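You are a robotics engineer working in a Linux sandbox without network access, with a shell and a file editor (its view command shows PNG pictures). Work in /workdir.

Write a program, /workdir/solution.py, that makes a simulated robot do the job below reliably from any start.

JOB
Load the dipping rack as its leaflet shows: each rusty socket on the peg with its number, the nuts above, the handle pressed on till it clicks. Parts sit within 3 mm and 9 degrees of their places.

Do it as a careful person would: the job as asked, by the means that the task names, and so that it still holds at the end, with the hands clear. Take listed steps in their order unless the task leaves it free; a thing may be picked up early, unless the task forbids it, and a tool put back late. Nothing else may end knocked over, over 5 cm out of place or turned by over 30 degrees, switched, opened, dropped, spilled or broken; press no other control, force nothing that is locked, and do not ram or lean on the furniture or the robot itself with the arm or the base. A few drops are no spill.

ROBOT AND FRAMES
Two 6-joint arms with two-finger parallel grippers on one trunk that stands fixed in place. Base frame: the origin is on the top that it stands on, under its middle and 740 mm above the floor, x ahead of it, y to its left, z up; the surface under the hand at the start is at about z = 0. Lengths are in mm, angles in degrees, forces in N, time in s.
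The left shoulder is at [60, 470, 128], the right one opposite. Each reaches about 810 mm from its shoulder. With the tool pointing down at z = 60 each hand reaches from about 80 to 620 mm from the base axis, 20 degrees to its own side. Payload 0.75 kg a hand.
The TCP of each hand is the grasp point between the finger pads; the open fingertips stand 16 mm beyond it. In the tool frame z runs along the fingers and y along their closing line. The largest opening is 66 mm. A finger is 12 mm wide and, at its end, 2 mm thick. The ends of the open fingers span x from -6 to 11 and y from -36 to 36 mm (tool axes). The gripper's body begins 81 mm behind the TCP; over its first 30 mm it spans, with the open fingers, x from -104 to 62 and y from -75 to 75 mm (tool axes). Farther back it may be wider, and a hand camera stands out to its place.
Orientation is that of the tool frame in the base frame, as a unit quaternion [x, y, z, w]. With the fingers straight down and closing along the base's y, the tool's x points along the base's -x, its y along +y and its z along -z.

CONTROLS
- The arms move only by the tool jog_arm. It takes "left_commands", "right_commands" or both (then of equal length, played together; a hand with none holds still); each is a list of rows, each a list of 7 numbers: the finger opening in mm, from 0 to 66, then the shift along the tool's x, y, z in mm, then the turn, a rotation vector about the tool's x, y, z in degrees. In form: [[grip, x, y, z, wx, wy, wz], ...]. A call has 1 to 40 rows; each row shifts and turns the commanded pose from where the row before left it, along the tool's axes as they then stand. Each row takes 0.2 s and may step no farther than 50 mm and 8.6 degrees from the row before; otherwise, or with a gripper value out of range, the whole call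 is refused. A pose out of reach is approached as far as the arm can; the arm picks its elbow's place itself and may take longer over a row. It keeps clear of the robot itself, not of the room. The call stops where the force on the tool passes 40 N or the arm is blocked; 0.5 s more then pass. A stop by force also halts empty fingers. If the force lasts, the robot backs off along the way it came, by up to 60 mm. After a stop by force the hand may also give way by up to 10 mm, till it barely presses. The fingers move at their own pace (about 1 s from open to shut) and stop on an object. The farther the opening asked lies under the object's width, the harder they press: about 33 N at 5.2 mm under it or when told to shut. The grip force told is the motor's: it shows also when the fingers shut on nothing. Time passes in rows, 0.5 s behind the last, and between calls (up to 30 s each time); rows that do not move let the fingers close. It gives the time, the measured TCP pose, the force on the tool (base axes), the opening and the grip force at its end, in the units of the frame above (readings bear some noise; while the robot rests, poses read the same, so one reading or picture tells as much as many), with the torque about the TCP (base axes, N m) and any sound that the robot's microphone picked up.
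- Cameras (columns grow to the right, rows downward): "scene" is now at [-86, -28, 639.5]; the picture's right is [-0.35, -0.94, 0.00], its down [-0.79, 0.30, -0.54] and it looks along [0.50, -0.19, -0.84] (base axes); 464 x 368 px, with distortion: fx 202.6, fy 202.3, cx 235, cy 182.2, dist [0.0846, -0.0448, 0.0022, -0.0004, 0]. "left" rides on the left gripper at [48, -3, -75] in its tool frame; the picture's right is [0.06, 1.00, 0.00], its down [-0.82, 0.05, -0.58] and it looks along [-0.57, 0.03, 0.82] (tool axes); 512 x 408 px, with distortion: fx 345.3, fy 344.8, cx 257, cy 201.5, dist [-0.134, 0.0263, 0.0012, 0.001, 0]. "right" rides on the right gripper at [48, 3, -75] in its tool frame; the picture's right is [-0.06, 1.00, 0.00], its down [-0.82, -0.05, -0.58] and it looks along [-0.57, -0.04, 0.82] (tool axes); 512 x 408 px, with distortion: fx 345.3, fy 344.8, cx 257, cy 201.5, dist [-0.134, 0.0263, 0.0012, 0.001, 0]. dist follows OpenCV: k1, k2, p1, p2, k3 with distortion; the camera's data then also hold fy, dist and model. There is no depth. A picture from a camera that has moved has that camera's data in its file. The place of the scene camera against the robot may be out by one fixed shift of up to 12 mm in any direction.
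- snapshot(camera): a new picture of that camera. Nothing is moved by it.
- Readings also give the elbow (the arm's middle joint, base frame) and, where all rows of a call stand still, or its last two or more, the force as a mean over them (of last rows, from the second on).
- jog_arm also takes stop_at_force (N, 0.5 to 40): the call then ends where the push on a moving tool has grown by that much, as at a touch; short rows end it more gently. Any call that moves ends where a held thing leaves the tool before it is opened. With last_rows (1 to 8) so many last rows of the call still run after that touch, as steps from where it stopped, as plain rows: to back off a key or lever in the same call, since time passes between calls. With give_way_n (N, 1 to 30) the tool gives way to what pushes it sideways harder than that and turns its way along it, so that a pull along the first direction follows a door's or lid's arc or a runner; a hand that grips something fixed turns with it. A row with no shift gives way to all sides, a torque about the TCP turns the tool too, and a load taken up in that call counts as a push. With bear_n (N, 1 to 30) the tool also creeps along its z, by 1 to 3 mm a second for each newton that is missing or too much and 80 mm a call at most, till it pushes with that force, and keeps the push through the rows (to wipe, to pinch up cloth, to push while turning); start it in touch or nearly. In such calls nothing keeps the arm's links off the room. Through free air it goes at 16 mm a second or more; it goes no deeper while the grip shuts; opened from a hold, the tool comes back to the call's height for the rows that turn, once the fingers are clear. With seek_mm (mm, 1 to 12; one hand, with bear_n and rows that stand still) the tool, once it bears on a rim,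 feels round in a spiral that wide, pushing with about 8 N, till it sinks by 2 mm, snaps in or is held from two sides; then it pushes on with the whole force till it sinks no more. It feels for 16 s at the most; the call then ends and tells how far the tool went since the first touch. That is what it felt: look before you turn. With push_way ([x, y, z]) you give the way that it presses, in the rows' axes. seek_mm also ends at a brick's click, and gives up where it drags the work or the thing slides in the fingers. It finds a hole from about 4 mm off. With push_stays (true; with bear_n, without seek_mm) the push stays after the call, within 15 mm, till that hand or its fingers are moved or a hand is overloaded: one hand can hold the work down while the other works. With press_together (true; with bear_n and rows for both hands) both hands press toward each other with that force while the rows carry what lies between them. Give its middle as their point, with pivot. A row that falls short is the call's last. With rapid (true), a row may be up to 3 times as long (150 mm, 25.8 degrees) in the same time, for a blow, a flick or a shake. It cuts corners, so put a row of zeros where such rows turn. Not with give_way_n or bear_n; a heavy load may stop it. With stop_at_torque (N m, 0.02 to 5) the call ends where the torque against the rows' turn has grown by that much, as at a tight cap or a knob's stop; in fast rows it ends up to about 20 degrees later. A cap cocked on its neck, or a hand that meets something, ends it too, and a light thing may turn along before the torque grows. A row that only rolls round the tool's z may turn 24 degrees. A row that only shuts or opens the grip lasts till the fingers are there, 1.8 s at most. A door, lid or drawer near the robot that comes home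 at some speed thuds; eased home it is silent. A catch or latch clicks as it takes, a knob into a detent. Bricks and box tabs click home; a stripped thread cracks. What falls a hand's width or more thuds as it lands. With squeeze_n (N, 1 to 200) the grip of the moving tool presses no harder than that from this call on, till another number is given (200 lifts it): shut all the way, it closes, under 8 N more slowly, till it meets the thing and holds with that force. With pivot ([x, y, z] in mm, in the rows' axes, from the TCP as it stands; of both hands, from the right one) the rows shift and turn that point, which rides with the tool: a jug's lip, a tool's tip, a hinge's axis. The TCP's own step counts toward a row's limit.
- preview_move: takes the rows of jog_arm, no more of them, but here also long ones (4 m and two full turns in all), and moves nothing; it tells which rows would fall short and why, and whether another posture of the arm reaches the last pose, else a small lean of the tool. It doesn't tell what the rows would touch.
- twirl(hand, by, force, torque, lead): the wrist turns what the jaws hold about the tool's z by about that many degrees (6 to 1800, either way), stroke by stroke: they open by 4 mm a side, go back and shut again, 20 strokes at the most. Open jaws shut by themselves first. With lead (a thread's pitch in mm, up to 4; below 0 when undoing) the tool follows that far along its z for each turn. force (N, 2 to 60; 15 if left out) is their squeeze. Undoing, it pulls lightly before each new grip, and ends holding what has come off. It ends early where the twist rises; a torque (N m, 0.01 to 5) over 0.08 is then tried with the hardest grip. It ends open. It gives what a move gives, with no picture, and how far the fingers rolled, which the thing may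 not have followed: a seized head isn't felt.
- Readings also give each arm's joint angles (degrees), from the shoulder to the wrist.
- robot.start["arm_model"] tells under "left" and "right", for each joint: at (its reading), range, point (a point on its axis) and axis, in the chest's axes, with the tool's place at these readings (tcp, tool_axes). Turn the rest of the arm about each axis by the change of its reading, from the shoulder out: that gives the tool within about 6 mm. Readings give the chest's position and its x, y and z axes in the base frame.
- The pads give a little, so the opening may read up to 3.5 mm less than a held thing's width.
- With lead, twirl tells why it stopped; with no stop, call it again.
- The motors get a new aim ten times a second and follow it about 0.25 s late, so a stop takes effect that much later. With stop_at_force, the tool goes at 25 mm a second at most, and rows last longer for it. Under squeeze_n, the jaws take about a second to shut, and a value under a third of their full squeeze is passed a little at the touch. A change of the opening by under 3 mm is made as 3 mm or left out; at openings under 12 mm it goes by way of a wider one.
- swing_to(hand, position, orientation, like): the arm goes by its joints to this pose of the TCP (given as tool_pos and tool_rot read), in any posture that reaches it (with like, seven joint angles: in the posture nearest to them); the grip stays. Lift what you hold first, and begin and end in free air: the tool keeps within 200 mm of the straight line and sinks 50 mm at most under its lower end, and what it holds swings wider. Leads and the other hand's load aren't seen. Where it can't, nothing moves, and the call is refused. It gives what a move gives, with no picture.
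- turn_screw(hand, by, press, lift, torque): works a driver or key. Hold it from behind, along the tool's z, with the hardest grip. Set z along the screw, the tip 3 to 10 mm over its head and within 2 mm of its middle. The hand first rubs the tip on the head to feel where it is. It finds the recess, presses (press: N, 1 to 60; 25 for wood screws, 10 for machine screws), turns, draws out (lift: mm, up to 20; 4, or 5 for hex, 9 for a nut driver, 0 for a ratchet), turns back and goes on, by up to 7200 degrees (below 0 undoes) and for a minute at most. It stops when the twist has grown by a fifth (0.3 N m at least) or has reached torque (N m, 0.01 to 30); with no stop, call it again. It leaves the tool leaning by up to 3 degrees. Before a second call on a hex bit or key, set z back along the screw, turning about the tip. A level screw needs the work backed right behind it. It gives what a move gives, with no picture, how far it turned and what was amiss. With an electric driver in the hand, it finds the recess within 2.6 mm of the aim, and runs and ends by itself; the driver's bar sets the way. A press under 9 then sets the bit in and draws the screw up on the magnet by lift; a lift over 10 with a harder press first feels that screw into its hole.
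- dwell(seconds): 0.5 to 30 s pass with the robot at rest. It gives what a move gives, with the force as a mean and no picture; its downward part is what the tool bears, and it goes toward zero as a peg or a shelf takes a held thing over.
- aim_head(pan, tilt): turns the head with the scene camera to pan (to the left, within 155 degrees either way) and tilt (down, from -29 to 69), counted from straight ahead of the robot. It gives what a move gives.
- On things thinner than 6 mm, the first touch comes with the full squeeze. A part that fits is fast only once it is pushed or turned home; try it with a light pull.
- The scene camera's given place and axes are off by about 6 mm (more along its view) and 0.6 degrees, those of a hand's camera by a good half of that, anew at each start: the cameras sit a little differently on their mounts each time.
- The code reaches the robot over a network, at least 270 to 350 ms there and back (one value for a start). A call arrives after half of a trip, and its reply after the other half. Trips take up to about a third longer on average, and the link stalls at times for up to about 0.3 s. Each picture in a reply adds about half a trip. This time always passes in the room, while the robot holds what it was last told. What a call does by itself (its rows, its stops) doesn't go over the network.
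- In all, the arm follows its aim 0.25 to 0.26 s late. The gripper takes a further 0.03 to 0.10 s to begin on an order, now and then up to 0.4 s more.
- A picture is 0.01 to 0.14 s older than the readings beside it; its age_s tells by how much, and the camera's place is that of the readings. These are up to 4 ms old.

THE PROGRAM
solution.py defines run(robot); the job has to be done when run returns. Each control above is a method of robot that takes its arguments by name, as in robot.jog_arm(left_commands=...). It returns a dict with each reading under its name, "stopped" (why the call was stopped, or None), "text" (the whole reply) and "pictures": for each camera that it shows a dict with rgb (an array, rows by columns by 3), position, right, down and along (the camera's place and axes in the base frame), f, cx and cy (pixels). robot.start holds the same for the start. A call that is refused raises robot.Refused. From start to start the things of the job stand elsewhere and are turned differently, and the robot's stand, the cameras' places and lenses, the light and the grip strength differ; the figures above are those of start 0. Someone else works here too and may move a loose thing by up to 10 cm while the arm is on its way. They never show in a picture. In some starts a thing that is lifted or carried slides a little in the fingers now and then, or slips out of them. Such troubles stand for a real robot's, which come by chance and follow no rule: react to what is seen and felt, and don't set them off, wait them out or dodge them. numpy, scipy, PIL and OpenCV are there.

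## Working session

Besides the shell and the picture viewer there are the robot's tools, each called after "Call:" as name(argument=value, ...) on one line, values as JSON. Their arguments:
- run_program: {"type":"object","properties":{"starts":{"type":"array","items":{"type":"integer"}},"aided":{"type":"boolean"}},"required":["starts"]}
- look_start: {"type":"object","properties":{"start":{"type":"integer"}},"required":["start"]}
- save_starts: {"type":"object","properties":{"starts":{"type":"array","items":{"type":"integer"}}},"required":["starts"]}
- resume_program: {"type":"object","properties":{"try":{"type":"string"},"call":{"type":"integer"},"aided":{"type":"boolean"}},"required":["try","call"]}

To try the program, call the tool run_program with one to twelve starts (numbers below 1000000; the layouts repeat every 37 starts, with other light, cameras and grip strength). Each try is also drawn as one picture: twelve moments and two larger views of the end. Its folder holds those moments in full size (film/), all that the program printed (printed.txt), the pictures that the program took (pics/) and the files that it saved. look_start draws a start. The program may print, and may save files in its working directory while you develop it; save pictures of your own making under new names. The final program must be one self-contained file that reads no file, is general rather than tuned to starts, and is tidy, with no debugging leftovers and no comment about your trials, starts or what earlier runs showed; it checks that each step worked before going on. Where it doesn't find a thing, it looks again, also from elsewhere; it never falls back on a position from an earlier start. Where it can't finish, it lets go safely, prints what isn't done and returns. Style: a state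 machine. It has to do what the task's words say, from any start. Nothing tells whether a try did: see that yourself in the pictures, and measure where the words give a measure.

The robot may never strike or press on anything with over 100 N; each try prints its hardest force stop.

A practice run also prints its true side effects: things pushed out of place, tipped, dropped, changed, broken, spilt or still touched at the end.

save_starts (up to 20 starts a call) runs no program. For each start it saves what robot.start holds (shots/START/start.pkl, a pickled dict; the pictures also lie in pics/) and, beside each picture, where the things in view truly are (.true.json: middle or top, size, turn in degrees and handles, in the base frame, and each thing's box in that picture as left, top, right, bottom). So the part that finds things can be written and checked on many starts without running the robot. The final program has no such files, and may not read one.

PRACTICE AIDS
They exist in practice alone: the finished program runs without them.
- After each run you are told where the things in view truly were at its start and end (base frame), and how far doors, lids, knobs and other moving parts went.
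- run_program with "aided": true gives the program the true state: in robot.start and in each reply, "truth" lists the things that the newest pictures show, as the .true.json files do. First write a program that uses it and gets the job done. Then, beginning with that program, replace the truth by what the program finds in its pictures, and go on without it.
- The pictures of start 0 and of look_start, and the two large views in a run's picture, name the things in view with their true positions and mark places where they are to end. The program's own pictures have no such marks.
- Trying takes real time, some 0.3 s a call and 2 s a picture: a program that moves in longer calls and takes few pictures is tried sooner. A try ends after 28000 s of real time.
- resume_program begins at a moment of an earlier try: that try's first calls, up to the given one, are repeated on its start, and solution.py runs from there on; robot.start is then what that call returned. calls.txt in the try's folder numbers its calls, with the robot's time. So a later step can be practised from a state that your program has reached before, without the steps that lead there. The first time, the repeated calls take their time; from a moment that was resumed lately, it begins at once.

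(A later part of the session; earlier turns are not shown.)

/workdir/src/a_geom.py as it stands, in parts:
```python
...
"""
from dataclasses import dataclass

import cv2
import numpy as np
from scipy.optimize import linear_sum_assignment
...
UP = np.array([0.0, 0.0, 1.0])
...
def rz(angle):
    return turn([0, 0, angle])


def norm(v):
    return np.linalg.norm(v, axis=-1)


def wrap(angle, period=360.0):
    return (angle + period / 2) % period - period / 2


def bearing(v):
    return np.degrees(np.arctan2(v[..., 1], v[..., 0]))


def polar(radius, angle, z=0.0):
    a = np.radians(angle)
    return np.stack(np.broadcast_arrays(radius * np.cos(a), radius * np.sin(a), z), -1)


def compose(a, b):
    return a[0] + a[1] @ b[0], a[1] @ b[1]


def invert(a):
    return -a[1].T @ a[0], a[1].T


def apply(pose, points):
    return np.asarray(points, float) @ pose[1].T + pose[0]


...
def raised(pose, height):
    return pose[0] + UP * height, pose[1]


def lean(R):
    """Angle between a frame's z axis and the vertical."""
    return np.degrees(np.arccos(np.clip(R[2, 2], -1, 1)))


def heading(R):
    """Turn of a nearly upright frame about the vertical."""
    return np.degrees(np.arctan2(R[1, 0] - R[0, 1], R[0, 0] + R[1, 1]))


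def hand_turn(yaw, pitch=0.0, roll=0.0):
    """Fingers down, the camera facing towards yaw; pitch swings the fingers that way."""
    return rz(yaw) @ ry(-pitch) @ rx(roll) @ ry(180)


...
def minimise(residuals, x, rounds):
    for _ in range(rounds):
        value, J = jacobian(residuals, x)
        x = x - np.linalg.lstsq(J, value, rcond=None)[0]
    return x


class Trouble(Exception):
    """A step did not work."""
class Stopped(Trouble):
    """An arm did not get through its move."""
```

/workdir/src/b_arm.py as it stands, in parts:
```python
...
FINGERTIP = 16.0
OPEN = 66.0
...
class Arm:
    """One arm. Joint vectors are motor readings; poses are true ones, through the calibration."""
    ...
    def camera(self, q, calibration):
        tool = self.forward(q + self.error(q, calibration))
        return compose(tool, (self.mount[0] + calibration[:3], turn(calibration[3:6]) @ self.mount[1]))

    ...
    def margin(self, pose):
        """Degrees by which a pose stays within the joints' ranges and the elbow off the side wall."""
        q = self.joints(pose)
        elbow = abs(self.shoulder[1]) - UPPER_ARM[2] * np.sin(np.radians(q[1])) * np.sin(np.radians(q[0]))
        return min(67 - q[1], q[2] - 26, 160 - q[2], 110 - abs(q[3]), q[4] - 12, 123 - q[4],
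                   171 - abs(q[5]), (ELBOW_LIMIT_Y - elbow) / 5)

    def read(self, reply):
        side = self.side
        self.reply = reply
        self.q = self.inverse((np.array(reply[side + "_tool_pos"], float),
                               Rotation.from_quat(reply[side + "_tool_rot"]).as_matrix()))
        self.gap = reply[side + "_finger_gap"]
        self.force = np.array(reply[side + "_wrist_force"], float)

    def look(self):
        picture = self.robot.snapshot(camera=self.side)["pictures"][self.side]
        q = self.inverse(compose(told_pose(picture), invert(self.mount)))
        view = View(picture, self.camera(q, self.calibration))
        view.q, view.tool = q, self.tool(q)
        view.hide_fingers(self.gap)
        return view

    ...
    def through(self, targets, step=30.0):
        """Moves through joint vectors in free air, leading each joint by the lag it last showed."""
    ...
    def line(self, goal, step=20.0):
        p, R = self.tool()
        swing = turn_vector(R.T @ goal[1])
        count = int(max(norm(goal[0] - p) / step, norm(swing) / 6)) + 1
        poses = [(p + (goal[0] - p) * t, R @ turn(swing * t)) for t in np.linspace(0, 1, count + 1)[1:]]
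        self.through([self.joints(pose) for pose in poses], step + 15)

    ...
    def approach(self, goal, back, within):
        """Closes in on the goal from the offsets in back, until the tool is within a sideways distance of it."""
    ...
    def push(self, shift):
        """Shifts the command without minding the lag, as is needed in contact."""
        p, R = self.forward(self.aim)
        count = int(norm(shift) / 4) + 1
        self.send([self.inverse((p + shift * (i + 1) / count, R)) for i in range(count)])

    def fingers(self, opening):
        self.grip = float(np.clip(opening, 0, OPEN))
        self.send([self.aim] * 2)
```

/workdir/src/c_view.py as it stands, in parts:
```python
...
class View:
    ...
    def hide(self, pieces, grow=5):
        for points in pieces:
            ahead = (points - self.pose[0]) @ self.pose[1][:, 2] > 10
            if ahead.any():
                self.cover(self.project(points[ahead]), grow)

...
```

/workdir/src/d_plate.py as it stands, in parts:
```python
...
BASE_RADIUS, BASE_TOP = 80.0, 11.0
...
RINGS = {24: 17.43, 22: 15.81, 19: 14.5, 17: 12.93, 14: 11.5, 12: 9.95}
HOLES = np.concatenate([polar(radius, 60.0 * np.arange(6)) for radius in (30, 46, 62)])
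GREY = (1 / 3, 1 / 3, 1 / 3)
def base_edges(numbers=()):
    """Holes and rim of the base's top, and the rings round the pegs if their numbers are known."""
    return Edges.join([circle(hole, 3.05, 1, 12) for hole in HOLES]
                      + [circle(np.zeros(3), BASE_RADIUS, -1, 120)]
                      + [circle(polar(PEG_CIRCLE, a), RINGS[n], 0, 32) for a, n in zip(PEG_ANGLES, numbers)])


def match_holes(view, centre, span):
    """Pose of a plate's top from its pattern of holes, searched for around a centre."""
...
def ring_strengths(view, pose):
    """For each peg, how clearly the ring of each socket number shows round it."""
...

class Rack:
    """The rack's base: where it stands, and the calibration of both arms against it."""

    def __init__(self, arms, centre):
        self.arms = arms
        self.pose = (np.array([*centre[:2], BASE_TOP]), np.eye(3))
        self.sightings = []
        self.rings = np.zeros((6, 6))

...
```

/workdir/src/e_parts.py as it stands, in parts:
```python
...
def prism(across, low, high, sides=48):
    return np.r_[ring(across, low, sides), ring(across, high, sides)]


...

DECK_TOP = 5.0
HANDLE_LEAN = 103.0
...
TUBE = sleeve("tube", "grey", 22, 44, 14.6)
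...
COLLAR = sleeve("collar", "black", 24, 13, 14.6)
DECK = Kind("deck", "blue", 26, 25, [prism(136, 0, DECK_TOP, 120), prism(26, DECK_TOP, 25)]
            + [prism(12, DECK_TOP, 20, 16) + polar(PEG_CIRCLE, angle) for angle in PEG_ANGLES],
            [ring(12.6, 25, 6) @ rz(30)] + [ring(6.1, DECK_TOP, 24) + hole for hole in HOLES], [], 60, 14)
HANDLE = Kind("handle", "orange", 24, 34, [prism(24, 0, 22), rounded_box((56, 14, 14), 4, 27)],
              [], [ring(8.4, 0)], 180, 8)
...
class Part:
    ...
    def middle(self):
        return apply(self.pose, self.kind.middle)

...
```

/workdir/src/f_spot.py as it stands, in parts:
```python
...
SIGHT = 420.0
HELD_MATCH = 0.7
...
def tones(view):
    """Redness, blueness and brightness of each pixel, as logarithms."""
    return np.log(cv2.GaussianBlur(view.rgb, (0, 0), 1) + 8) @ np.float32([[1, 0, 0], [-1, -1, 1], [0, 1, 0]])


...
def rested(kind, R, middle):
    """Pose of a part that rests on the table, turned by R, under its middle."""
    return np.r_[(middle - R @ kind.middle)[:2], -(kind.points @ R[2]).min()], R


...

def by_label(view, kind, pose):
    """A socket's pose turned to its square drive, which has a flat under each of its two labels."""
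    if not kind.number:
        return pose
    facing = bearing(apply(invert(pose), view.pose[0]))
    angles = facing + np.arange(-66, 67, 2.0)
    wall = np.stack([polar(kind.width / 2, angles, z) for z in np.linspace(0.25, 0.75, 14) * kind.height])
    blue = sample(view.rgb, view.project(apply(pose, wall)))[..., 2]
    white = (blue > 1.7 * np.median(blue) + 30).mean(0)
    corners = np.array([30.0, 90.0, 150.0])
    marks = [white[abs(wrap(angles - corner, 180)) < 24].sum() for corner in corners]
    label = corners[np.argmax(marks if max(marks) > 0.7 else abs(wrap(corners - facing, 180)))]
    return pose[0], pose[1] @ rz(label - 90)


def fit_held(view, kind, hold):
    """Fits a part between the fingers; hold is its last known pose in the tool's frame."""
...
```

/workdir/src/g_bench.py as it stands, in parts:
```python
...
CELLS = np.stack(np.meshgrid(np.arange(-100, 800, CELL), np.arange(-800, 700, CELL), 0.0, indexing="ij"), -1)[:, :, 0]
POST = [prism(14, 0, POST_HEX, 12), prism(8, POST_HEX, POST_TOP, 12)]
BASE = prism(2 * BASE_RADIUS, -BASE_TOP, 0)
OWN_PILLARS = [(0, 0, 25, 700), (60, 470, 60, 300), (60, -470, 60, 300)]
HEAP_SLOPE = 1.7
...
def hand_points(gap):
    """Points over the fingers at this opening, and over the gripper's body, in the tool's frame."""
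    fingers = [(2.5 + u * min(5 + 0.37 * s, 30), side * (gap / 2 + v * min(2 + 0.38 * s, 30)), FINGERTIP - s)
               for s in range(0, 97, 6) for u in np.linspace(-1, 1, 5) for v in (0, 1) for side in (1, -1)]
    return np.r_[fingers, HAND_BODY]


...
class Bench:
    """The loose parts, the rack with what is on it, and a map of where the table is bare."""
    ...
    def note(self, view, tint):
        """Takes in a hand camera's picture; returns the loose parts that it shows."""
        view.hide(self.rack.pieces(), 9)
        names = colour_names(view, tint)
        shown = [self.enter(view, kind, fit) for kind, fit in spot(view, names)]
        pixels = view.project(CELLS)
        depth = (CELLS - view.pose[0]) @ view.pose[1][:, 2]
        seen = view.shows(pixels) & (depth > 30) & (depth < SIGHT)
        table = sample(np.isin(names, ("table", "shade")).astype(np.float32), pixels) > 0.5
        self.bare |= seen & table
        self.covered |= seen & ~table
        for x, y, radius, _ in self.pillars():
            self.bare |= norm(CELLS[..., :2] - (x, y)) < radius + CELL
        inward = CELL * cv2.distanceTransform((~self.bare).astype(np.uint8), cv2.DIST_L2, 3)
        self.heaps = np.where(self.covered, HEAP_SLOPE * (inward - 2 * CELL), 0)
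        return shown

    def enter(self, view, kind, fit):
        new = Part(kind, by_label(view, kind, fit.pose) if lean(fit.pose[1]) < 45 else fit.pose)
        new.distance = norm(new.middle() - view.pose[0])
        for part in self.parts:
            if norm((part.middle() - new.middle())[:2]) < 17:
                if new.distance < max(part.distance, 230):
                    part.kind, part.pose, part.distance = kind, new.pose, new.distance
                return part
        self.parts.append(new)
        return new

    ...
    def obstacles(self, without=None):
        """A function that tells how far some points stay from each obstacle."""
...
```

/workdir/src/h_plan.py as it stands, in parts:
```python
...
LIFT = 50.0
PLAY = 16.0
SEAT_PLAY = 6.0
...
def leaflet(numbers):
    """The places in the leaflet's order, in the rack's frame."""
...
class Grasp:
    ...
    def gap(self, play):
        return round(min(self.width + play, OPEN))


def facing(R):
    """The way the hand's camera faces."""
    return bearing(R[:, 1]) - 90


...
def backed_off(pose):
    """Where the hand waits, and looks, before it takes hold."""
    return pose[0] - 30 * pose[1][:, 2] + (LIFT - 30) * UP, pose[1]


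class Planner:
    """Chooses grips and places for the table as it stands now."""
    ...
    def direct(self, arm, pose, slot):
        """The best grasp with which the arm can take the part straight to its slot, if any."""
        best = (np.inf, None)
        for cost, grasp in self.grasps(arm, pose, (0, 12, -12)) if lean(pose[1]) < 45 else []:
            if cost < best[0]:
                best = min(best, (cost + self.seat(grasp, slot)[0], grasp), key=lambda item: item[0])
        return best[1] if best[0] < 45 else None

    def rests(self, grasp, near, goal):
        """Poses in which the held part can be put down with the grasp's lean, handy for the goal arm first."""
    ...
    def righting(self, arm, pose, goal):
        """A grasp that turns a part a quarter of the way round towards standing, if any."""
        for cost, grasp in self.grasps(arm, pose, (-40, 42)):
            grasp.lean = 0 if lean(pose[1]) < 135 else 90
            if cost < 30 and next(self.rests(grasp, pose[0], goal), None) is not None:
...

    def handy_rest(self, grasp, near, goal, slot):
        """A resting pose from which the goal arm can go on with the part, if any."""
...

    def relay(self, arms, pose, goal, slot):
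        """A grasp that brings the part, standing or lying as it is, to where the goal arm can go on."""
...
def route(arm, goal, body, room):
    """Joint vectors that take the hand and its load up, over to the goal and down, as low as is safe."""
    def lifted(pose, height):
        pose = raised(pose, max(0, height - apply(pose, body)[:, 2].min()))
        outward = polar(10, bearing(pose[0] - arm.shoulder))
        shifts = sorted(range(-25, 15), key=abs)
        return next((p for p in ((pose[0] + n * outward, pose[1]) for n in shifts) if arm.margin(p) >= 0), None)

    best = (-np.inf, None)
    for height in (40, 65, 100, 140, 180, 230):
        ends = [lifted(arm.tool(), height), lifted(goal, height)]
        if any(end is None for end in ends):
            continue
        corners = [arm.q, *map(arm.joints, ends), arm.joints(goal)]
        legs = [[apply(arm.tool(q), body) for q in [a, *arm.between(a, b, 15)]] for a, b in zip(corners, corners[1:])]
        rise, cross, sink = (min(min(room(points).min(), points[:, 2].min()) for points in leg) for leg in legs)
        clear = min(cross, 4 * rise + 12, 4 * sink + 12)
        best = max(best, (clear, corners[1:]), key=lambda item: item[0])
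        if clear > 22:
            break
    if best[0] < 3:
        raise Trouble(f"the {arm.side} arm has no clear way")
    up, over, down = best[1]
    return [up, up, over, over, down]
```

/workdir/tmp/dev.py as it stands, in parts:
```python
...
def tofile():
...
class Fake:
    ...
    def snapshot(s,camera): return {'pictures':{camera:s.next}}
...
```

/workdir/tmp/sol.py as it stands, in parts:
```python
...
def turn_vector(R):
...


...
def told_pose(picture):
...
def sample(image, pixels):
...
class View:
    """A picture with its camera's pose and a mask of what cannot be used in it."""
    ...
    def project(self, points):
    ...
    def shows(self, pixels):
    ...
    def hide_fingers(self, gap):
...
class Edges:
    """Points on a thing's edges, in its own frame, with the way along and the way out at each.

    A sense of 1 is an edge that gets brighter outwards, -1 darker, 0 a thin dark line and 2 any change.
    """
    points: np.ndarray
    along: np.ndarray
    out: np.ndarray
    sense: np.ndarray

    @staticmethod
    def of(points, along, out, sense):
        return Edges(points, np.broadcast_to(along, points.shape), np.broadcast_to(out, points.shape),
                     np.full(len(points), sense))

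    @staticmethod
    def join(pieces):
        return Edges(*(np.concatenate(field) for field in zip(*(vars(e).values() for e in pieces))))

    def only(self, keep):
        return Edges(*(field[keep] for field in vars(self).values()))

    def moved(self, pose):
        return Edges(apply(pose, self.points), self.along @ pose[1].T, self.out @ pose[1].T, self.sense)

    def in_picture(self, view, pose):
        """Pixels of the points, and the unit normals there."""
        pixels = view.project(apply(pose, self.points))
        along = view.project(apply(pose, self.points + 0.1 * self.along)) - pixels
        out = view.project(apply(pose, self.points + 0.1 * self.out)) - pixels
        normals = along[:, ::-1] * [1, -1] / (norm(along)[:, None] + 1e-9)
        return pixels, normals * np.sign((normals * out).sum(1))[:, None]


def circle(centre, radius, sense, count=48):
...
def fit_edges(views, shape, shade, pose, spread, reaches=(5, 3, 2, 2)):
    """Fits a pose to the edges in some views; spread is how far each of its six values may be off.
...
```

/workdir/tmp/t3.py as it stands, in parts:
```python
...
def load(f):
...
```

View /workdir/start0/pics/000_scene.png

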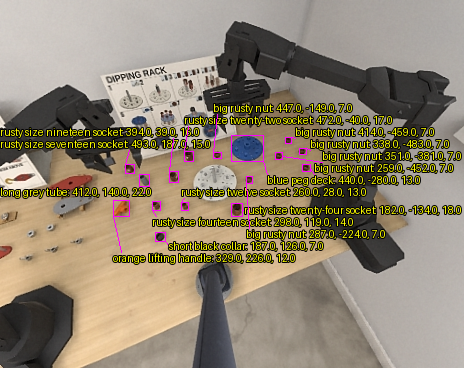

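```bash
cd /workdir; python - <<'EOF'
import re
def sub(f,a,b,n=1):
    s=open(f).read(); assert s.count(a)>=1,(f,a); open(f,'w').write(s.replace(a,b) if n==0 else s.replace(a,b,n))
sub('src/a_geom.py','from dataclasses import dataclass\n','from dataclasses import dataclass\nfrom functools import lru_cache\nfrom itertools import islice\n')
sub('src/a_geom.py','''its move."""

''','''its move."""
''')
# arm: aiming and sinking
sub('src/b_arm.py','''    def read(self, reply):''','''    def aimed(self, target, R, distance):
        """The tool's pose, turned by R, that has the camera look at the target from a distance."""
        return target - R @ (self.mount[0] + distance * self.mount[1][:, 2]), R

    def read(self, reply):''')
sub('src/b_arm.py','''    def fingers(self, opening):''','''    def sink(self, goal, step, give=2.2):
        """Lowers the hand till it is at the goal or trails its command by give; returns the height left."""
        miss, owed = self.miss(goal), 0.0
        while miss[2] > 0.5 and owed < give:
            drop = min(step, miss[2] + 0.3)
            self.push(np.r_[-0.5 * miss[:2], -drop])
            last, miss = miss, self.miss(goal)
            owed = max(0.0, 0.9 * owed + drop - (last[2] - miss[2]))
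        return miss[2]

    def fingers(self, opening):''')
# split the rack out of d_plate
s=open('src/d_plate.py').read()
i=s.index('class Rack:')
open('src/d_plate.py','w').write(s[:i])
sub('src/g_bench.py','''POST = [prism(14, 0, POST_HEX, 12), prism(8, POST_HEX, POST_TOP, 12)]
BASE = prism(2 * BASE_RADIUS, -BASE_TOP, 0)
''','')
EOF
git mv 2>/dev/null; mv src/h_plan.py src/i_plan.py; mv src/g_bench.py src/h_bench.py
cat > src/g_rack.py <<'EOF'
# ---------------------------------------------------------------- the rack

POST_HEX, POST_TOP = 82.0, 95.0
BASE = prism(2 * BASE_RADIUS, -BASE_TOP, 0)
POST = [prism(14, 0, POST_HEX, 12), prism(8, POST_HEX, POST_TOP, 12)]
CALIBRATION_SPREAD = np.array([3, 3, 3, 0.3, 0.3, 0.3, 1, 0.5, 0.7, 3, 3, 3])


def find_base(picture):
    """The place of the brightest disc of the base's size that a scene picture shows in the work area."""
    view = View(picture, told_pose(picture))
    grid = np.stack(np.meshgrid(np.arange(0, 580, 3.0), np.arange(-480, 250, 3.0), BASE_TOP), -1)[:, :, 0]
    radius = 3 * norm(np.mgrid[-35:36, -35:36].T)
    disc, around = radius < BASE_RADIUS - 2, (radius > BASE_RADIUS) & (radius < BASE_RADIUS + 25)
    contrast = cv2.filter2D(sample(view.rgb, view.project(grid))[..., 2], -1, disc / disc.sum() - around / around.sum())
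    inner = np.s_[35:-35, 35:-35]
    return grid[inner].reshape(-1, 3)[contrast[inner].argmax()]


class Rack:
    """Where the rack stands and what is on it, and the calibration of both arms against its base."""

    def __init__(self, arms, centre):
        self.arms = arms
        self.pose = (centre, np.eye(3))
        self.sightings = []
        self.rings = np.zeros((6, 6))
        self.load = []

    def numbers(self):
        """The socket number at each peg."""
        return [list(RINGS)[j] for j in linear_sum_assignment(self.rings, maximize=True)[1]]

    def pieces(self):
        return [apply(self.pose, p) for p in [BASE, *POST, *(p for part in self.load for p in part.pieces())]]

    def sight(self, arm, view):
        """Adds a picture of the empty base to the calibration; tells whether it showed the base."""
        pose = match_holes(view, self.pose[0], 45)
        if pose is None:
            return False
        pose = (pose[0], pose[1] @ rz(-60 * round((heading(pose[1]) - heading(self.pose[1])) / 60)))
        fit = fit_edges([view], lambda eye: base_edges(), GREY, pose, [30] * 3 + [10] * 3, (4, 3, 2))
        if fit.match < 0.5 or fit.seen < 0.45:
            return False
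        self.rings += ring_strengths(view, fit.pose)
        edges = base_edges(self.numbers())
        fit = fit_edges([view], lambda eye: edges, GREY, fit.pose, [30] * 3 + [10] * 3, (2, 2))
        self.sightings.append((arm, view.q, compose(invert(view.pose), fit.pose)))
        self.calibrate()
        return True

    def calibrate(self):
        """Fits the base's pose and the arms' errors to all sightings; returns the share that disagree."""
        def misses(x):
            values = dict(zip(self.arms, x[4:].reshape(2, 12)))
            poses = [compose(arm.camera(q, values[arm]), seen) for arm, q, seen in self.sightings]
            return np.array([np.r_[(p - x[:3]) / 0.3, np.degrees(cv2.Rodrigues(R @ rz(-x[3]))[0][:, 0]) / 0.1]
                             for p, R in poses])

        x = np.r_[self.pose[0], heading(self.pose[1]), np.ravel([arm.calibration for arm in self.arms])]
        weights = np.ones((len(self.sightings), 1))
        for _ in range(3):
            x = minimise(lambda v: np.r_[(misses(v) * weights).ravel(), (v[2] - BASE_TOP) / 0.2,
                                         (v[4:].reshape(2, 12) / CALIBRATION_SPREAD).ravel()], x, 1)
            weights = (1 + (misses(x) ** 2).sum(1, keepdims=True) / 20) ** -0.5
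        self.pose = (x[:3], rz(x[3]))
        for arm, values in zip(self.arms, x[4:].reshape(2, 12)):
            arm.calibration = values
        return (weights < 0.4).mean()

    def plate(self):
        """The topmost plate: its height in the rack's frame, and its edges."""
        if all(part.kind is not DECK for part in self.load):
            return 0.0, base_edges(self.numbers())
        z = TUBE.height + DECK_TOP
        return z, Edges.join([circle(hole + UP * z, 3.05, 2, 12) for hole in HOLES]
                             + [circle(UP * z, DECK_RADIUS, 2, 120)])

    def measure(self, view, guess):
        """Fits the rack to a picture of its topmost plate."""
        z, edges = self.plate()
        level = (np.r_[guess[0][:2], BASE_TOP], rz(heading(guess[1])))
        standing = [np.c_[p[:, :2], np.maximum(p[:, 2], z)] for p in [*POST, *(p for q in self.load for p in q.pieces())]
                    if p[:, 2].max() > z + 1]
        hidden = view.hidden.copy()
        view.hide([apply(level, points) for points in standing], 7)
        fit = fit_edges([view], lambda eye: edges, GREY, level, (6, 6, 1, 0.2, 0.2, 4), (9, 6, 4, 2, 2))
        view.hidden = hidden
        return fit

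    def follow(self, view):
        """Updates the rack's pose from a picture; tells whether it was found."""
        fit = self.measure(view, self.pose)
        if fit.match < 0.6 or fit.seen < 0.12:
            z = self.plate()[0]
            top = match_holes(view, self.pose[0] + UP * z, 110)
            if top is None:
                return False
            twists = sorted(heading(top[1]) + 60 * np.arange(6), key=lambda a: abs(wrap(a - heading(self.pose[1]))))
            fits = [self.measure(view, (top[0], rz(twist))) for twist in twists[:1 if z else 6]]
            fit = max(fits, key=lambda f: f.match)
        if fit.match < 0.6 or fit.seen < 0.12:
            return False
        self.pose = fit.pose
        return True

    def shows_seated(self, view, part):
        """Whether a picture shows a part at its pose in the rack's frame."""
        pose = compose(self.pose, part.pose)
        top = part.pose[0][2] + part.kind.height
        above = [np.c_[p[:, :2], np.maximum(p[:, 2], top)] for p in POST if p[:, 2].max() > top + 1]
        nearer = [p for q in self.load for p in q.pieces() if q.pose[0][2] >= part.pose[0][2]
                  and norm(apply(self.pose, q.middle()) - view.pose[0]) < norm(pose[0] - view.pose[0])
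                  and norm(q.pose[0] - part.pose[0]) > 20]
        view.hide([apply(self.pose, points) for points in above + nearer])
        fit = fit_edges([view], part.kind.edges, GREY, pose, (1, 1, 2, 2, 2, 6), (5, 4, 3, 2, 2))
        shift, R = compose(invert(pose), fit.pose)
        return fit.match > 0.55 and abs(shift[2]) < 3.5 and lean(R) < 8


EOF
python - <<'EOF'
def sub(f,a,b,n=1):
    s=open(f).read(); assert s.count(a)>=1,(f,a); open(f,'w').write(s.replace(a,b) if n==0 else s.replace(a,b,n))
sub('/workdir/src/e_parts.py','DECK_TOP = 5.0','DECK_RADIUS, DECK_TOP = 68.0, 5.0')
sub('/workdir/src/e_parts.py','prism(136, 0, DECK_TOP, 120)','prism(2 * DECK_RADIUS, 0, DECK_TOP, 120)')
f='/workdir/src/h_bench.py'
sub(f,'''        table = sample(np.isin(names, ("table", "shade")).astype(np.float32), pixels) > 0.5
''','''        plain = np.isin(names, ("table", "shade")).astype(np.float32)
        self.parts = [part for part in self.parts if part in shown or not self.is_gone(part, view, plain)]
        table = sample(plain, pixels) > 0.5
''')
sub(f,'''    def enter(self, view, kind, fit):
        new = Part(kind, by_label(view, kind, fit.pose) if lean(fit.pose[1]) < 45 else fit.pose)
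        new.distance = norm(new.middle() - view.pose[0])
        for part in self.parts:
            if norm((part.middle() - new.middle())[:2]) < 17:
                if new.distance < max(part.distance, 230):
                    part.kind, part.pose, part.distance = kind, new.pose, new.distance
                return part
''','''    @staticmethod
    def is_gone(part, view, plain):
        """Whether a picture shows bare table where the part was."""
        points = apply(part.pose, 0.7 * part.kind.points + 0.3 * part.kind.middle)
        depth = (points - view.pose[0]) @ view.pose[1][:, 2]
        return 30 < depth.min() and depth.max() < SIGHT and sample(plain, view.project(points)).mean() > 0.8

    def enter(self, view, kind, fit):
        new = Part(kind, fit.pose)
        new.distance = norm(new.middle() - view.pose[0])
        for part in self.parts:
            if norm((part.middle() - new.middle())[:2]) < 17:
                if new.distance < max(part.distance, 230):
                    part.pose = turned_like(kind, new.pose, part.pose)
                    part.kind, part.distance = kind, new.distance
                return part
''')
sub('/workdir/src/f_spot.py','''def by_label(''','''def turned_like(kind, pose, former):
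    """Of the poses that look alike, the one that is turned most nearly like the former."""
    twist = heading(pose[1].T @ former[1])
    return pose[0], pose[1] @ rz(twist - (wrap(twist, kind.period) if kind.period else 0))


def table_tint(view, centre):
    """Redness and blueness of the table round the base."""
    pixels = view.project(centre * [1, 1, 0] + polar(BASE_RADIUS + 25, np.arange(0, 360, 3.0)))
    return np.median(sample(tones(view), pixels)[view.shows(pixels), :2], 0)


def by_label(''')
sub('/workdir/src/i_plan.py','(40, 65, 100, 140, 180, 230)','(55, 80, 110, 140, 180, 230)')
EOF
cat > src/j_job.py <<'EOF'
# ---------------------------------------------------------------- the job

CALIBRATION_LOOKS = {
    "right": [(50, -15, 0, 260), (0, 0, 8, 300), (-50, -15, -8, 240), (-95, -5, 0, 300), (20, -10, -10, 250),
              (80, 5, 10, 330), (130, -15, -8, 240), (200, -15, 0, 250), (100, -10, 0, 240)],
    "left": [(-65, 5, 0, 290), (-100, 10, 8, 300), (-130, 10, 10, 330), (-65, 20, -8, 380), (-30, 10, -10, 330),
             (-65, -5, 0, 330)]}
HEAD_AIMS = [(-20, 57), (-35, 50), (-5, 50), (-20, 65)]
NUDGES = [np.zeros(3), np.zeros(3), *polar(1.6, np.arange(0, 360, 90.0))]
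MOST_SETBACKS = 10


class Job:
    """The state machine: each state is a method that does one step, checks it and returns the next state."""

    def __init__(self, robot):
        self.robot = robot
        self.arms = self.right, self.left = Arm(robot, "right"), Arm(robot, "left")
        self.rack = self.bench = self.todo = None
        self.part = self.grasp = self.seat = self.purpose = None
        self.holding = False
        self.out = set(self.arms)
        self.setbacks = 0

    def run(self):
        state = self.locate
        while state:
            try:
                state = state()
            except (Trouble, self.robot.Refused) as trouble:
                print("Setback:", trouble)
                self.setbacks += 1
                state = self.recover if self.setbacks < MOST_SETBACKS else self.give_up

    # ---- moves and looks that several states share

    def move(self, arm, goal):
        body = hand_points(round(arm.gap))
        if self.holding and self.grasp.arm is arm:
            body = np.r_[body, apply(self.grasp.hold, self.part.kind.points[::3])]
        arm.through(route(arm, goal, body, self.bench.obstacles()), 45)

    def park(self, arm):
        if arm in self.out:
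            self.move(arm, (np.array([300, 380 * arm.sign, 220]), hand_turn(-20 * arm.sign)))
            self.out.remove(arm)

    def travel(self, arm, goal):
        self.park(self.left if arm is self.right else self.right)
        self.out.add(arm)
        self.move(arm, goal)

    def look_at(self, target, arms, distance, pitch, yaw=None):
        """Has the first of the arms that can do so take a picture of a place; returns the arm and the view."""
        room = self.bench.obstacles()
        for arm in arms:
            wish = bearing(target - arm.shoulder) if yaw is None else yaw
            ways = [(t, p) for t in range(-180, 180, 30) for p in (0, 10, -10, 20)]
            for twist, tip in sorted(ways, key=lambda way: abs(way[0]) + 4 * abs(way[1])):
                pose = arm.aimed(target, hand_turn(wish + twist, pitch + tip), distance)
                if arm.margin(pose) > 3 and room(apply(pose, hand_points(OPEN))).min() > 20:
                    self.travel(arm, pose)
                    return arm, arm.look()
        return None, None

    def scan(self, places, wanted=None):
        """Looks down on one place after another, till a part of the wanted kind shows."""
        for place in places:
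            arms = sorted(self.arms, key=lambda arm: norm(place - arm.shoulder))
            arm, view = self.look_at(place, arms[:1], 290, -28, 0)
            if view and any(part.kind is wanted for part in self.bench.note(view, arm.tint)):
                return True
        return False

    def check_hold(self):
        """Measures how the part lies in the grip; returns the picture, with the hand and the part masked."""
        arm, kind = self.grasp.arm, self.part.kind
        if arm.gap < self.grasp.width - 5:
            raise Trouble(f"the {kind.name} is not in the grip")
        view = arm.look()
        fit = fit_held(view, kind, self.grasp.hold)
        if fit.match < HELD_MATCH:
            raise Trouble(f"the {kind.name} does not show clearly in the grip")
        self.grasp.hold = turned_like(kind, fit.pose, self.grasp.hold)
        self.part.pose = compose(view.tool, self.grasp.hold)
        view.hide_fingers(arm.gap)
        view.hide(self.part.pieces())
        return view

    def tool_over_seat(self, height):
        return self.grasp.tool(raised(compose(self.rack.pose, self.seat), height))

    def let_go(self, play, away):
        arm = self.grasp.arm
        arm.fingers(self.grasp.gap(play))
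        self.holding = False
        arm.line(away)
        arm.fingers(OPEN)

    # ---- states

    def locate(self):
        """Finds the base in the scene picture."""
        picture = self.robot.start["pictures"]["scene"]
        if self.setbacks:
            for arm in self.arms:
                self.park(arm)
            pan, tilt = HEAD_AIMS[self.setbacks % len(HEAD_AIMS)]
            self.robot.aim_head(pan=pan, tilt=tilt)
            picture = self.robot.snapshot(camera="scene")["pictures"]["scene"]
        self.rack = Rack(self.arms, find_base(picture))
        self.bench = Bench(self.rack)
        return self.calibrate

    def calibrate(self):
        """Shows the base to each hand camera from many sides."""
        for arm in self.arms:
            arm.calibration = np.zeros(12)
        for arm in self.arms:
            tints = []
            for yaw, pitch, roll, distance in CALIBRATION_LOOKS[arm.side]:
                pose = arm.aimed(self.rack.pose[0], hand_turn(yaw, pitch, roll), distance)
                if arm.margin(pose) > 0:
                    self.travel(arm, pose)
                    view = arm.look()
                    if self.rack.sight(arm, view):
                        view.pose = arm.camera(view.q, arm.calibration)
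                        tints.append(table_tint(view, self.rack.pose[0]))
            if len(tints) < len(CALIBRATION_LOOKS[arm.side]) * 0.6:
                raise Trouble(f"the {arm.side} camera did not see the base often enough")
            arm.tint = np.median(tints, 0)
        if self.rack.calibrate() > 0.15:
            raise Trouble("the pictures of the base do not agree")
        self.todo = leaflet(self.rack.numbers())
        return self.survey

    def survey(self):
        """Looks over the whole table."""
        self.scan(sweep(0))
        return self.choose

    def choose(self):
        """Takes up the next place on the leaflet and picks a part for it."""
        if not self.todo:
            return self.finish
        parts = [part for part in self.bench.parts if part.kind is self.todo[0].kind]
        if not parts:
            return self.search
        self.part = min(parts, key=lambda part: norm(part.middle() - self.rack.pose[0]))
        return self.inspect

    def search(self):
        """Looks for a missing part, first round where it last was."""
        kind = self.todo[0].kind
        places = sweep(self.setbacks + 1)
        if self.part and self.part.kind is kind:
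            last = self.part.middle() * [1, 1, 0]
            places = [last, *(last + polar(90, np.arange(45, 360, 90.0))), *places]
        if not self.scan(places, kind):
            raise Trouble(f"the {kind.name} is not to be seen")
        return self.choose

    def inspect(self):
        """Takes a close look at the part and at its label."""
        part, kind = self.part, self.part.kind
        distance = 250 if kind is DECK else 200
        yaw = bearing(part.pose[0] - self.right.shoulder) + 60 * wrap(self.setbacks, 3) if self.setbacks else None
        arms = sorted(self.arms, key=lambda arm: norm(part.pose[0] - arm.shoulder) > 600)
        arm, view = self.look_at(part.middle(), arms, distance, 0, yaw)
        if not view or part not in self.bench.note(view, arm.tint) or part.kind is not kind:
            self.bench.parts = [p for p in self.bench.parts if p is not part or p.kind is not kind]
            raise Trouble(f"the {kind.name} is not where it was")
        if lean(part.pose[1]) < 45:
            part.pose = by_label(view, kind, part.pose)
        return self.plan

    def plan(self):
        """Chooses a grasp: for the rack if possible, else for standing the part up or bringing it nearer."""
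        planner, pose, slot = Planner(self.bench, self.part), self.part.pose, self.todo[0]
        self.grasp, self.purpose = planner.direct(self.right, pose, slot), self.carry
        if not self.grasp:
            self.purpose = self.set_down
            if lean(pose[1]) > 45:
                self.grasp = planner.righting(self.right, pose, self.right)
            self.grasp = self.grasp or planner.relay(self.arms, pose, self.right, slot)
        if not self.grasp:
            raise Trouble(f"the {self.part.kind.name} cannot be taken where it is")
        return self.pick

    def pick(self):
        """Looks once more from just above, takes the part and lifts it."""
        part, grasp, arm = self.part, self.grasp, self.grasp.arm
        planned = part.middle()
        self.travel(arm, backed_off(grasp.tool(part.pose)))
        if part not in self.bench.note(arm.look(), arm.tint) or norm(part.middle() - planned) > 8:
            raise Trouble(f"the {part.kind.name} is not where it was")
        tool = grasp.tool(part.pose)
        back = backed_off(tool)[0] - tool[0]
        arm.fingers(grasp.gap(PLAY))
        arm.approach(tool, [0.5 * back, 0.15 * back], 1.0)
        if norm(arm.miss(tool)[:3]) > 3.5:
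            raise Trouble(f"the hand did not get down to the {part.kind.name}")
        arm.fingers(0)
        if not -4 < arm.gap - grasp.width < 2:
            raise Trouble(f"the fingers did not close on the {part.kind.name}")
        grasp.hold = compose(invert(arm.tool()), part.pose)
        grasp.hold = (grasp.hold[0] - [0, apply(grasp.hold, part.kind.middle)[1], 0], grasp.hold[1])
        self.bench.parts.remove(part)
        self.holding = True
        arm.line(raised(arm.tool(), LIFT))
        self.check_hold()
        return self.purpose

    def set_down(self):
        """Puts the held part on a free spot of the table from which the right arm can go on."""
        part, grasp, arm = self.part, self.grasp, self.grasp.arm
        planner, near = Planner(self.bench, part), arm.tool()[0]
        pose = planner.handy_rest(grasp, near, self.right, self.todo[0]) or next(planner.rests(grasp, near, arm), None)
        if pose is None:
            raise Trouble(f"there is no room to put the {part.kind.name} down")
        self.travel(arm, raised(grasp.tool(pose), LIFT))
        self.check_hold()
        tool = grasp.tool(pose)
        arm.approach(raised(tool, 4), [UP * 16], 3.0)
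        if arm.sink(raised(tool, -2), 2.5, 1.5) > 6:
            raise Trouble(f"the {part.kind.name} did not get down to the table")
        part.pose, part.distance = rested(part.kind, pose[1], apply(pose, part.kind.middle)), np.inf
        self.bench.parts.append(part)
        self.let_go(PLAY, backed_off(arm.tool()))
        return self.inspect

    def carry(self):
        """Brings the held part over its place, and measures it and the rack there."""
        slot = self.todo[0]
        for height in (30, 18):
            cost, self.seat = Planner(self.bench, self.part).seat(self.grasp, slot)
            if cost == np.inf:
                raise Trouble(f"the {slot.kind.name} lies too far askew in the grip")
            goal = self.tool_over_seat(slot.rims[0] + height)
            if norm(self.right.miss(goal)[:2]) > 8 or abs(self.right.miss(goal)[5]) > 20:
                self.travel(self.right, goal)
            else:
                self.right.line(goal)
            if not self.rack.follow(self.check_hold()) and slot.kind is not DECK:
                raise Trouble("the rack is not where it was")
        return self.insert

    def insert(self):
        """Lowers the part over each rim in turn and on to its seat, trying beside the aim where it is held up."""
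        arm, slot = self.right, self.todo[0]
        for rim in slot.rims:
            for nudge in NUDGES:
                p, R = self.tool_over_seat(0)
                seat = (p + nudge, R)
                arm.approach(raised(seat, rim + 2.5), [UP * 7, UP * 3.5], 0.6)
                if arm.sink(raised(seat, rim - 5), 2.5) < 2:
                    break
                arm.line(raised(seat, rim + 10))
                self.rack.follow(self.check_hold())
            else:
                raise Trouble(f"the {slot.kind.name} does not go on")
        if slot.kind is HANDLE:
            return self.press
        arm.sink(raised(seat, 6), 6, 4)
        if arm.sink(raised(seat, -1.5), 2.5) > 4:
            raise Trouble(f"the {slot.kind.name} does not go down")
        return self.release

    def press(self):
        """Pushes the handle home till it clicks."""
        for _ in range(12):
            self.right.push(UP * -2.0)
            if "click" in self.right.reply["text"]:
                return self.release
        raise Trouble("the handle did not click")

    def release(self):
        """Lets go, rises clear and checks that the part sits in its place."""
        arm, kind = self.right, self.part.kind
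        tips = arm.tool()[0][2] - FINGERTIP
        top = max(BASE_TOP + POST_TOP, compose(self.rack.pose, self.seat)[0][2] + kind.height)
        self.let_go(SEAT_PLAY, raised(arm.tool(), top + 12 - tips))
        view, placed = arm.look(), Part(kind, self.seat)
        self.rack.load.append(placed)
        if not (self.rack.follow(view) and self.rack.shows_seated(view, placed)):
            print("NOT SEATED?")
        self.todo.pop(0)
        self.part, self.setbacks = None, 0
        return self.choose

    def recover(self):
        """Gets the hand clear after a setback, and takes the job up again."""
        if self.todo is None:
            return self.locate
        for arm in self.out:
            if self.holding and arm is self.grasp.arm and arm.gap > 8:
                arm.line(raised(arm.tool(), 30))
                return self.set_down
            self.holding = False
            if arm.grip < OPEN:
                arm.fingers(max(arm.grip, arm.gap + SEAT_PLAY))
                arm.line(raised(arm.tool(), LIFT))
                arm.fingers(OPEN)
        return self.choose

    def give_up(self):
        print("Not done:", ", ".join(slot.kind.name for slot in self.todo) if self.todo else "everything")

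    def finish(self):
        for arm in self.arms:
            self.park(arm)
        print("The rack is loaded.")


def sweep(number):
    """Places to look at that cover the table in front of the robot; each number gives other ones."""
    shift = polar(45, 115.0 * number) if number else np.zeros(3)
    rows = np.arange(320.0, -560, -120)
    return [np.array([x, y, 0]) + shift for i, y in enumerate(rows) for x in (170, 420)[::(-1) ** i]]


def run(robot):
    Job(robot).run()
EOF
bash tmp/build.sh; cd tmp; python - <<'EOF'
from dev import *
from sol import *
B=pickle.load(open('bases.pkl','rb'))
print([ (find_base(Fake(i).start['pictures']['scene'])[:2]-B[i]).tolist() for i in range(37)])
EOF
```

```text
[[-2.0, 1.0], [-2.0, 1.0], [-2.0, 1.0], [-5.0, 1.0], [-2.0, 1.0], [-5.0, 1.0], [-5.0, 1.0], [-5.0, 1.0], [-2.0, 1.0], [-5.0, 1.0], [-2.0, 1.0], [-5.0, 1.0], [-5.0, 1.0], [-2.0, 1.0], [-2.0, 1.0], [-2.0, 1.0], [-5.0, -2.0], [-5.0, 1.0], [-2.0, 1.0], [-5.0, 1.0], [-2.0, 1.0], [-5.0, 1.0], [-2.0, 1.0], [-5.0, 1.0], [-5.0, 1.0], [-2.0, -2.0], [-2.0, 1.0], [-2.0, 1.0], [-5.0, 1.0], [-5.0, 1.0], [-2.0, 1.0], [-2.0, 1.0], [-2.0, -2.0], [-2.0, 1.0], [-5.0, 1.0], [-2.0, 1.0], [-2.0, 1.0]]
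```

```bash
cd /workdir; ls runs/011_start3 runs/011_start3/pics | head -40; head -5 runs/011_start3/calls.txt; du -sh runs/011_start3; df -h /workdir | tail -1
cat > tmp/trace.py <<'EOF'
"""dev tracing: wraps sol's functions to log; used by the wrapper and by replay"""
from dev import *
import sol, time, traceback
from sol import *
class Rec2:
    def __init__(s,robot): s.__dict__.update(robot=robot,log=[],start=robot.start,Refused=robot.Refused)
    def __getattr__(s,n):
        def f(**kw):
            try: r=getattr(s.robot,n)(**kw)
            except s.robot.Refused as e:
                s.log.append((n,kw,str(e))); raise
            c=dict(r)
            if 'pictures' in c: c['pictures']={k:{a:b for a,b in v.items() if a!='rgb'} for k,v in c['pictures'].items()}
            s.log.append((n,kw,c)); return r
        return f
G={'on':True,'stop':None}
def N(): return len(G['robot'].log)
def P(*a):
    if G['on']: print(f'[{N()}]',*a)
def wrap_(owner,name,after):
    f=getattr(owner,name)
    def g(*a,**k):
        r=f(*a,**k); after(r,*a,**k); return r
    g.__name__=name; setattr(owner,name,g)
def ps(p): return f"{p[0].round(1)} lean {lean(p[1]):.1f} hd {heading(p[1]):.1f}"
STATES='locate calibrate survey choose search inspect plan pick set_down carry insert press release verify find_rack recover give_up finish'.split()
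def install():
    for s in STATES:
        if not hasattr(Job,s): continue
        def mk(s,f):
            def g(job):
                G['job']=job
                if s not in('choose',): P('==',s,job.part.kind.name if job.part else '', 't',job.right.reply['clock'],'cpu %.0f'%time.process_time())
                r=f(job)
                if s=='calibrate': P('  rack',ps(job.rack.pose),job.rack.numbers(),len(job.rack.sightings),[a.calibration[6:].round(1) for a in job.arms])
                if s=='survey': P('  parts',len(job.bench.parts),sorted(p.kind.name for p in job.bench.parts))
                if s=='inspect': P('  at',ps(job.part.pose))
                if s=='plan':
                    t=job.grasp.tool(job.part.pose); P('  ',job.purpose.__name__,job.grasp.arm.side,'facing %.0f tilt %.0f lean %.0f'%(facing(t[1]),tilt(t[1]),job.grasp.lean))
                if G['stop'] and G['stop'](job,s): return None
                return r
            g.__name__=s; return g
        setattr(Job,s,mk(s,getattr(Job,s)))
    wrap_(sol,'fit_held',lambda r,v,k,h:P('  held m %.2f'%r.match,'d',(apply(r.pose,k.middle)-apply(h,k.middle)).round(1),'turn',turn_vector(r.pose[1]@h[1].T).round(1)))
    wrap_(Rack,'measure',lambda r,s,v,g:P('  rack m %.2f s %.2f'%(r.match,r.seen),'d',(r.pose[0]-s.pose[0]).round(1),'%.1f'%wrap(heading(r.pose[1])-heading(s.pose[1]))))
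    wrap_(Arm,'sink',lambda r,a,g,*x:P('  sink left %.1f'%r,'miss',a.miss(g).round(1),'F',a.force))
    wrap_(Arm,'approach',lambda r,a,g,*x:P('  appr miss',a.miss(g).round(1)))
    wrap_(Arm,'fingers',lambda r,a,o:o==0 and P('  gap',a.gap))
    f=sol.fit_edges
    def fe(views,shape,shade,pose,spread,*a):
        r=f(views,shape,shade,pose,spread,*a)
        if sys._getframe(1).f_code.co_name=='shows_seated':
            d=compose(invert(pose),r.pose); P('  seated m %.2f s %.2f'%(r.match,r.seen),ps(d))
        return r
    sol.fit_edges=fe
    def snd(r,a,aims):
        t=a.reply['text']
        for w in ('click','thud','sound','crack','left the'):
            if w in t: P('  SOUND',t[max(0,t.index(w)-60):t.index(w)+80].replace('\n',' ')); break
    wrap_(Arm,'send',snd)
def traced(robot,stop=None):
    tofile(); G['robot']=r=Rec2(robot); G['stop']=stop; install()
    try: sol.run(r)
    except Exception: traceback.print_exc(file=sys.stdout)
    finally:
        st=dict(robot.start); pickle.dump((st,r.log),open('log.pkl','wb'))
        open('code.py','w').write(open(sol.__file__).read())
EOF
cat > solution.py <<'EOF'
import sys; sys.path.insert(0,'/workdir/tmp')
from trace_ import *
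def run(robot):
    traced(robot)
EOF
mv tmp/trace.py tmp/trace_.py
```

```text
runs/011_start3:
calls.txt
film
film.png
log.pkl
out.txt
pics
printed.txt
solution.py
views.pkl

runs/011_start3/pics:
000_left.json
000_left.png
000_right.json
000_right.png
000_scene.json
000_scene.png
004_right.json
004_right.png
006_right.json
006_right.png
009_right.json
009_right.png
011_right.json
011_right.png
014_right.json
014_right.png
016_right.json
016_right.png
019_right.json
019_right.png
021_right.json
021_right.png
024_right.json
024_right.png
029_right.json
029_right.png
040_right.json
040_right.png
1 3.0 s jog_arm
2 5.3 s jog_arm
3 5.7 s snapshot
4 8.8 s jog_arm
5 9.1 s snapshot
82M	runs/011_start3
/dev/vda        252G  2.1G   80G   3% /
```

Call:
run_program(starts=[8])

```text
start 8: the program ran to its end; ended at 629 s after 278 calls; force stops 0; side effects: none; picture: runs/013_start8/film.png
truly, at the start (base frame, mm): rusty size twelve socket middle [409.0, -30.0, 13.0], turned 28.0 degrees; rusty size fourteen socket middle [445.0, -178.0, 14.0], turned 4.0 degrees; rusty size seventeen socket middle [455.0, -80.0, 15.0], turned 36.0 degrees; rusty size nineteen socket middle [320.0, 187.0, 16.0], turned 152.0 degrees; rusty size twenty-two socket middle [301.0, 63.0, 17.0], turned 129.0 degrees; rusty size twenty-four socket middle [280.0, -58.0, 18.0], turned 87.0 degrees; long grey tube middle [175.0, 76.0, 22.0], turned -114.0 degrees; blue peg deck middle [418.0, -366.0, 13.0], turned -89.0 degrees; big rusty nut middle [270.0, -417.0, 7.0], turned 159.0 degrees; big rusty nut middle [178.0, -268.0, 7.0], turned -170.0 degrees; big rusty nut middle [484.0, -507.0, 7.0], turned -173.0 degrees; big rusty nut middle [111.0, -216.0, 7.0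], turned 32.0 degrees; big rusty nut middle [303.0, -320.0, 7.0], turned 132.0 degrees; big rusty nut middle [318.0, -514.0, 7.0], turned -152.0 degrees; short black collar middle [300.0, 9.0, 7.0], turned 98.0 degrees; orange lifting handle middle [88.0, -124.0, 12.0], turned -148.0 degrees
truly, at the end (base frame, mm): rusty size twelve socket middle [409.0, -30.0, 13.0], turned 28.0 degrees; rusty size fourteen socket middle [445.0, -178.0, 14.0], turned 4.0 degrees; rusty size seventeen socket middle [455.0, -80.0, 15.0], turned 36.0 degrees; rusty size nineteen socket middle [320.0, 187.0, 16.0], turned 152.0 degrees; rusty size twenty-two socket middle [301.0, 63.0, 17.0], turned 129.0 degrees; rusty size twenty-four socket middle [280.0, -58.0, 18.0], turned 87.0 degrees; long grey tube middle [175.0, 76.0, 22.0], turned -114.0 degrees; blue peg deck middle [418.0, -366.0, 13.0], turned -89.0 degrees; big rusty nut middle [270.0, -417.0, 7.0], turned 159.0 degrees; big rusty nut middle [178.0, -268.0, 7.0], turned -170.0 degrees; big rusty nut middle [484.0, -507.0, 7.0], turned -173.0 degrees; big rusty nut middle [111.0, -216.0, 7.0], turned 32.0 degrees; big rusty nut middle [303.0, -320.0, 7.0], turned 132.0 degrees; big rusty nut middle [318.0, -514.0, 7.0], turned -152.0 degrees; short black collar middle [300.0, 9.0, 7.0], turned 98.0 degrees; orange lifting handle middle [88.0, -124.0, 12.0], turned -148.0 degrees
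```

```bash
cd /workdir; cut -c1-260 runs/013_start8/out.txt | head -80
```

```text
[0] == locate  t 0.0 cpu 1
[0] == calibrate  t 0.0 cpu 1
Setback: the left camera did not see the base often enough
[26] == recover  t 47.6 cpu 5
[26] == locate  t 47.6 cpu 5
[29] == calibrate  t 47.6 cpu 5
Setback: the left camera did not see the base often enough
[54] == recover  t 110.8 cpu 8
[54] == locate  t 110.8 cpu 8
[57] == calibrate  t 110.8 cpu 8
Setback: the left camera did not see the base often enough
[82] == recover  t 173.8 cpu 12
[82] == locate  t 173.8 cpu 12
[85] == calibrate  t 173.8 cpu 12
Setback: the left camera did not see the base often enough
[110] == recover  t 236.6 cpu 16
[110] == locate  t 236.6 cpu 16
[113] == calibrate  t 236.6 cpu 16
Setback: the left camera did not see the base often enough
[138] == recover  t 299.8 cpu 20
[138] == locate  t 299.8 cpu 20
[141] == calibrate  t 299.8 cpu 20
Setback: the left camera did not see the base often enough
[166] == recover  t 363.2 cpu 24
[166] == locate  t 363.2 cpu 24
[169] == calibrate  t 363.2 cpu 24
Setback: the left camera did not see the base often enough
[194] == recover  t 426.8 cpu 29
[194] == locate  t 426.8 cpu 29
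[197] == calibrate  t 426.8 cpu 29
Setback: the left camera did not see the base often enough
[222] == recover  t 489.7 cpu 32
[222] == locate  t 489.7 cpu 32
[225] == calibrate  t 489.7 cpu 33
Setback: the left camera did not see the base often enough
[250] == recover  t 553.1 cpu 36
[250] == locate  t 553.1 cpu 36
[253] == calibrate  t 553.1 cpu 36
Setback: the left camera did not see the base often enough
[278] == give_up  t 615.9 cpu 40
Not done: everything
```

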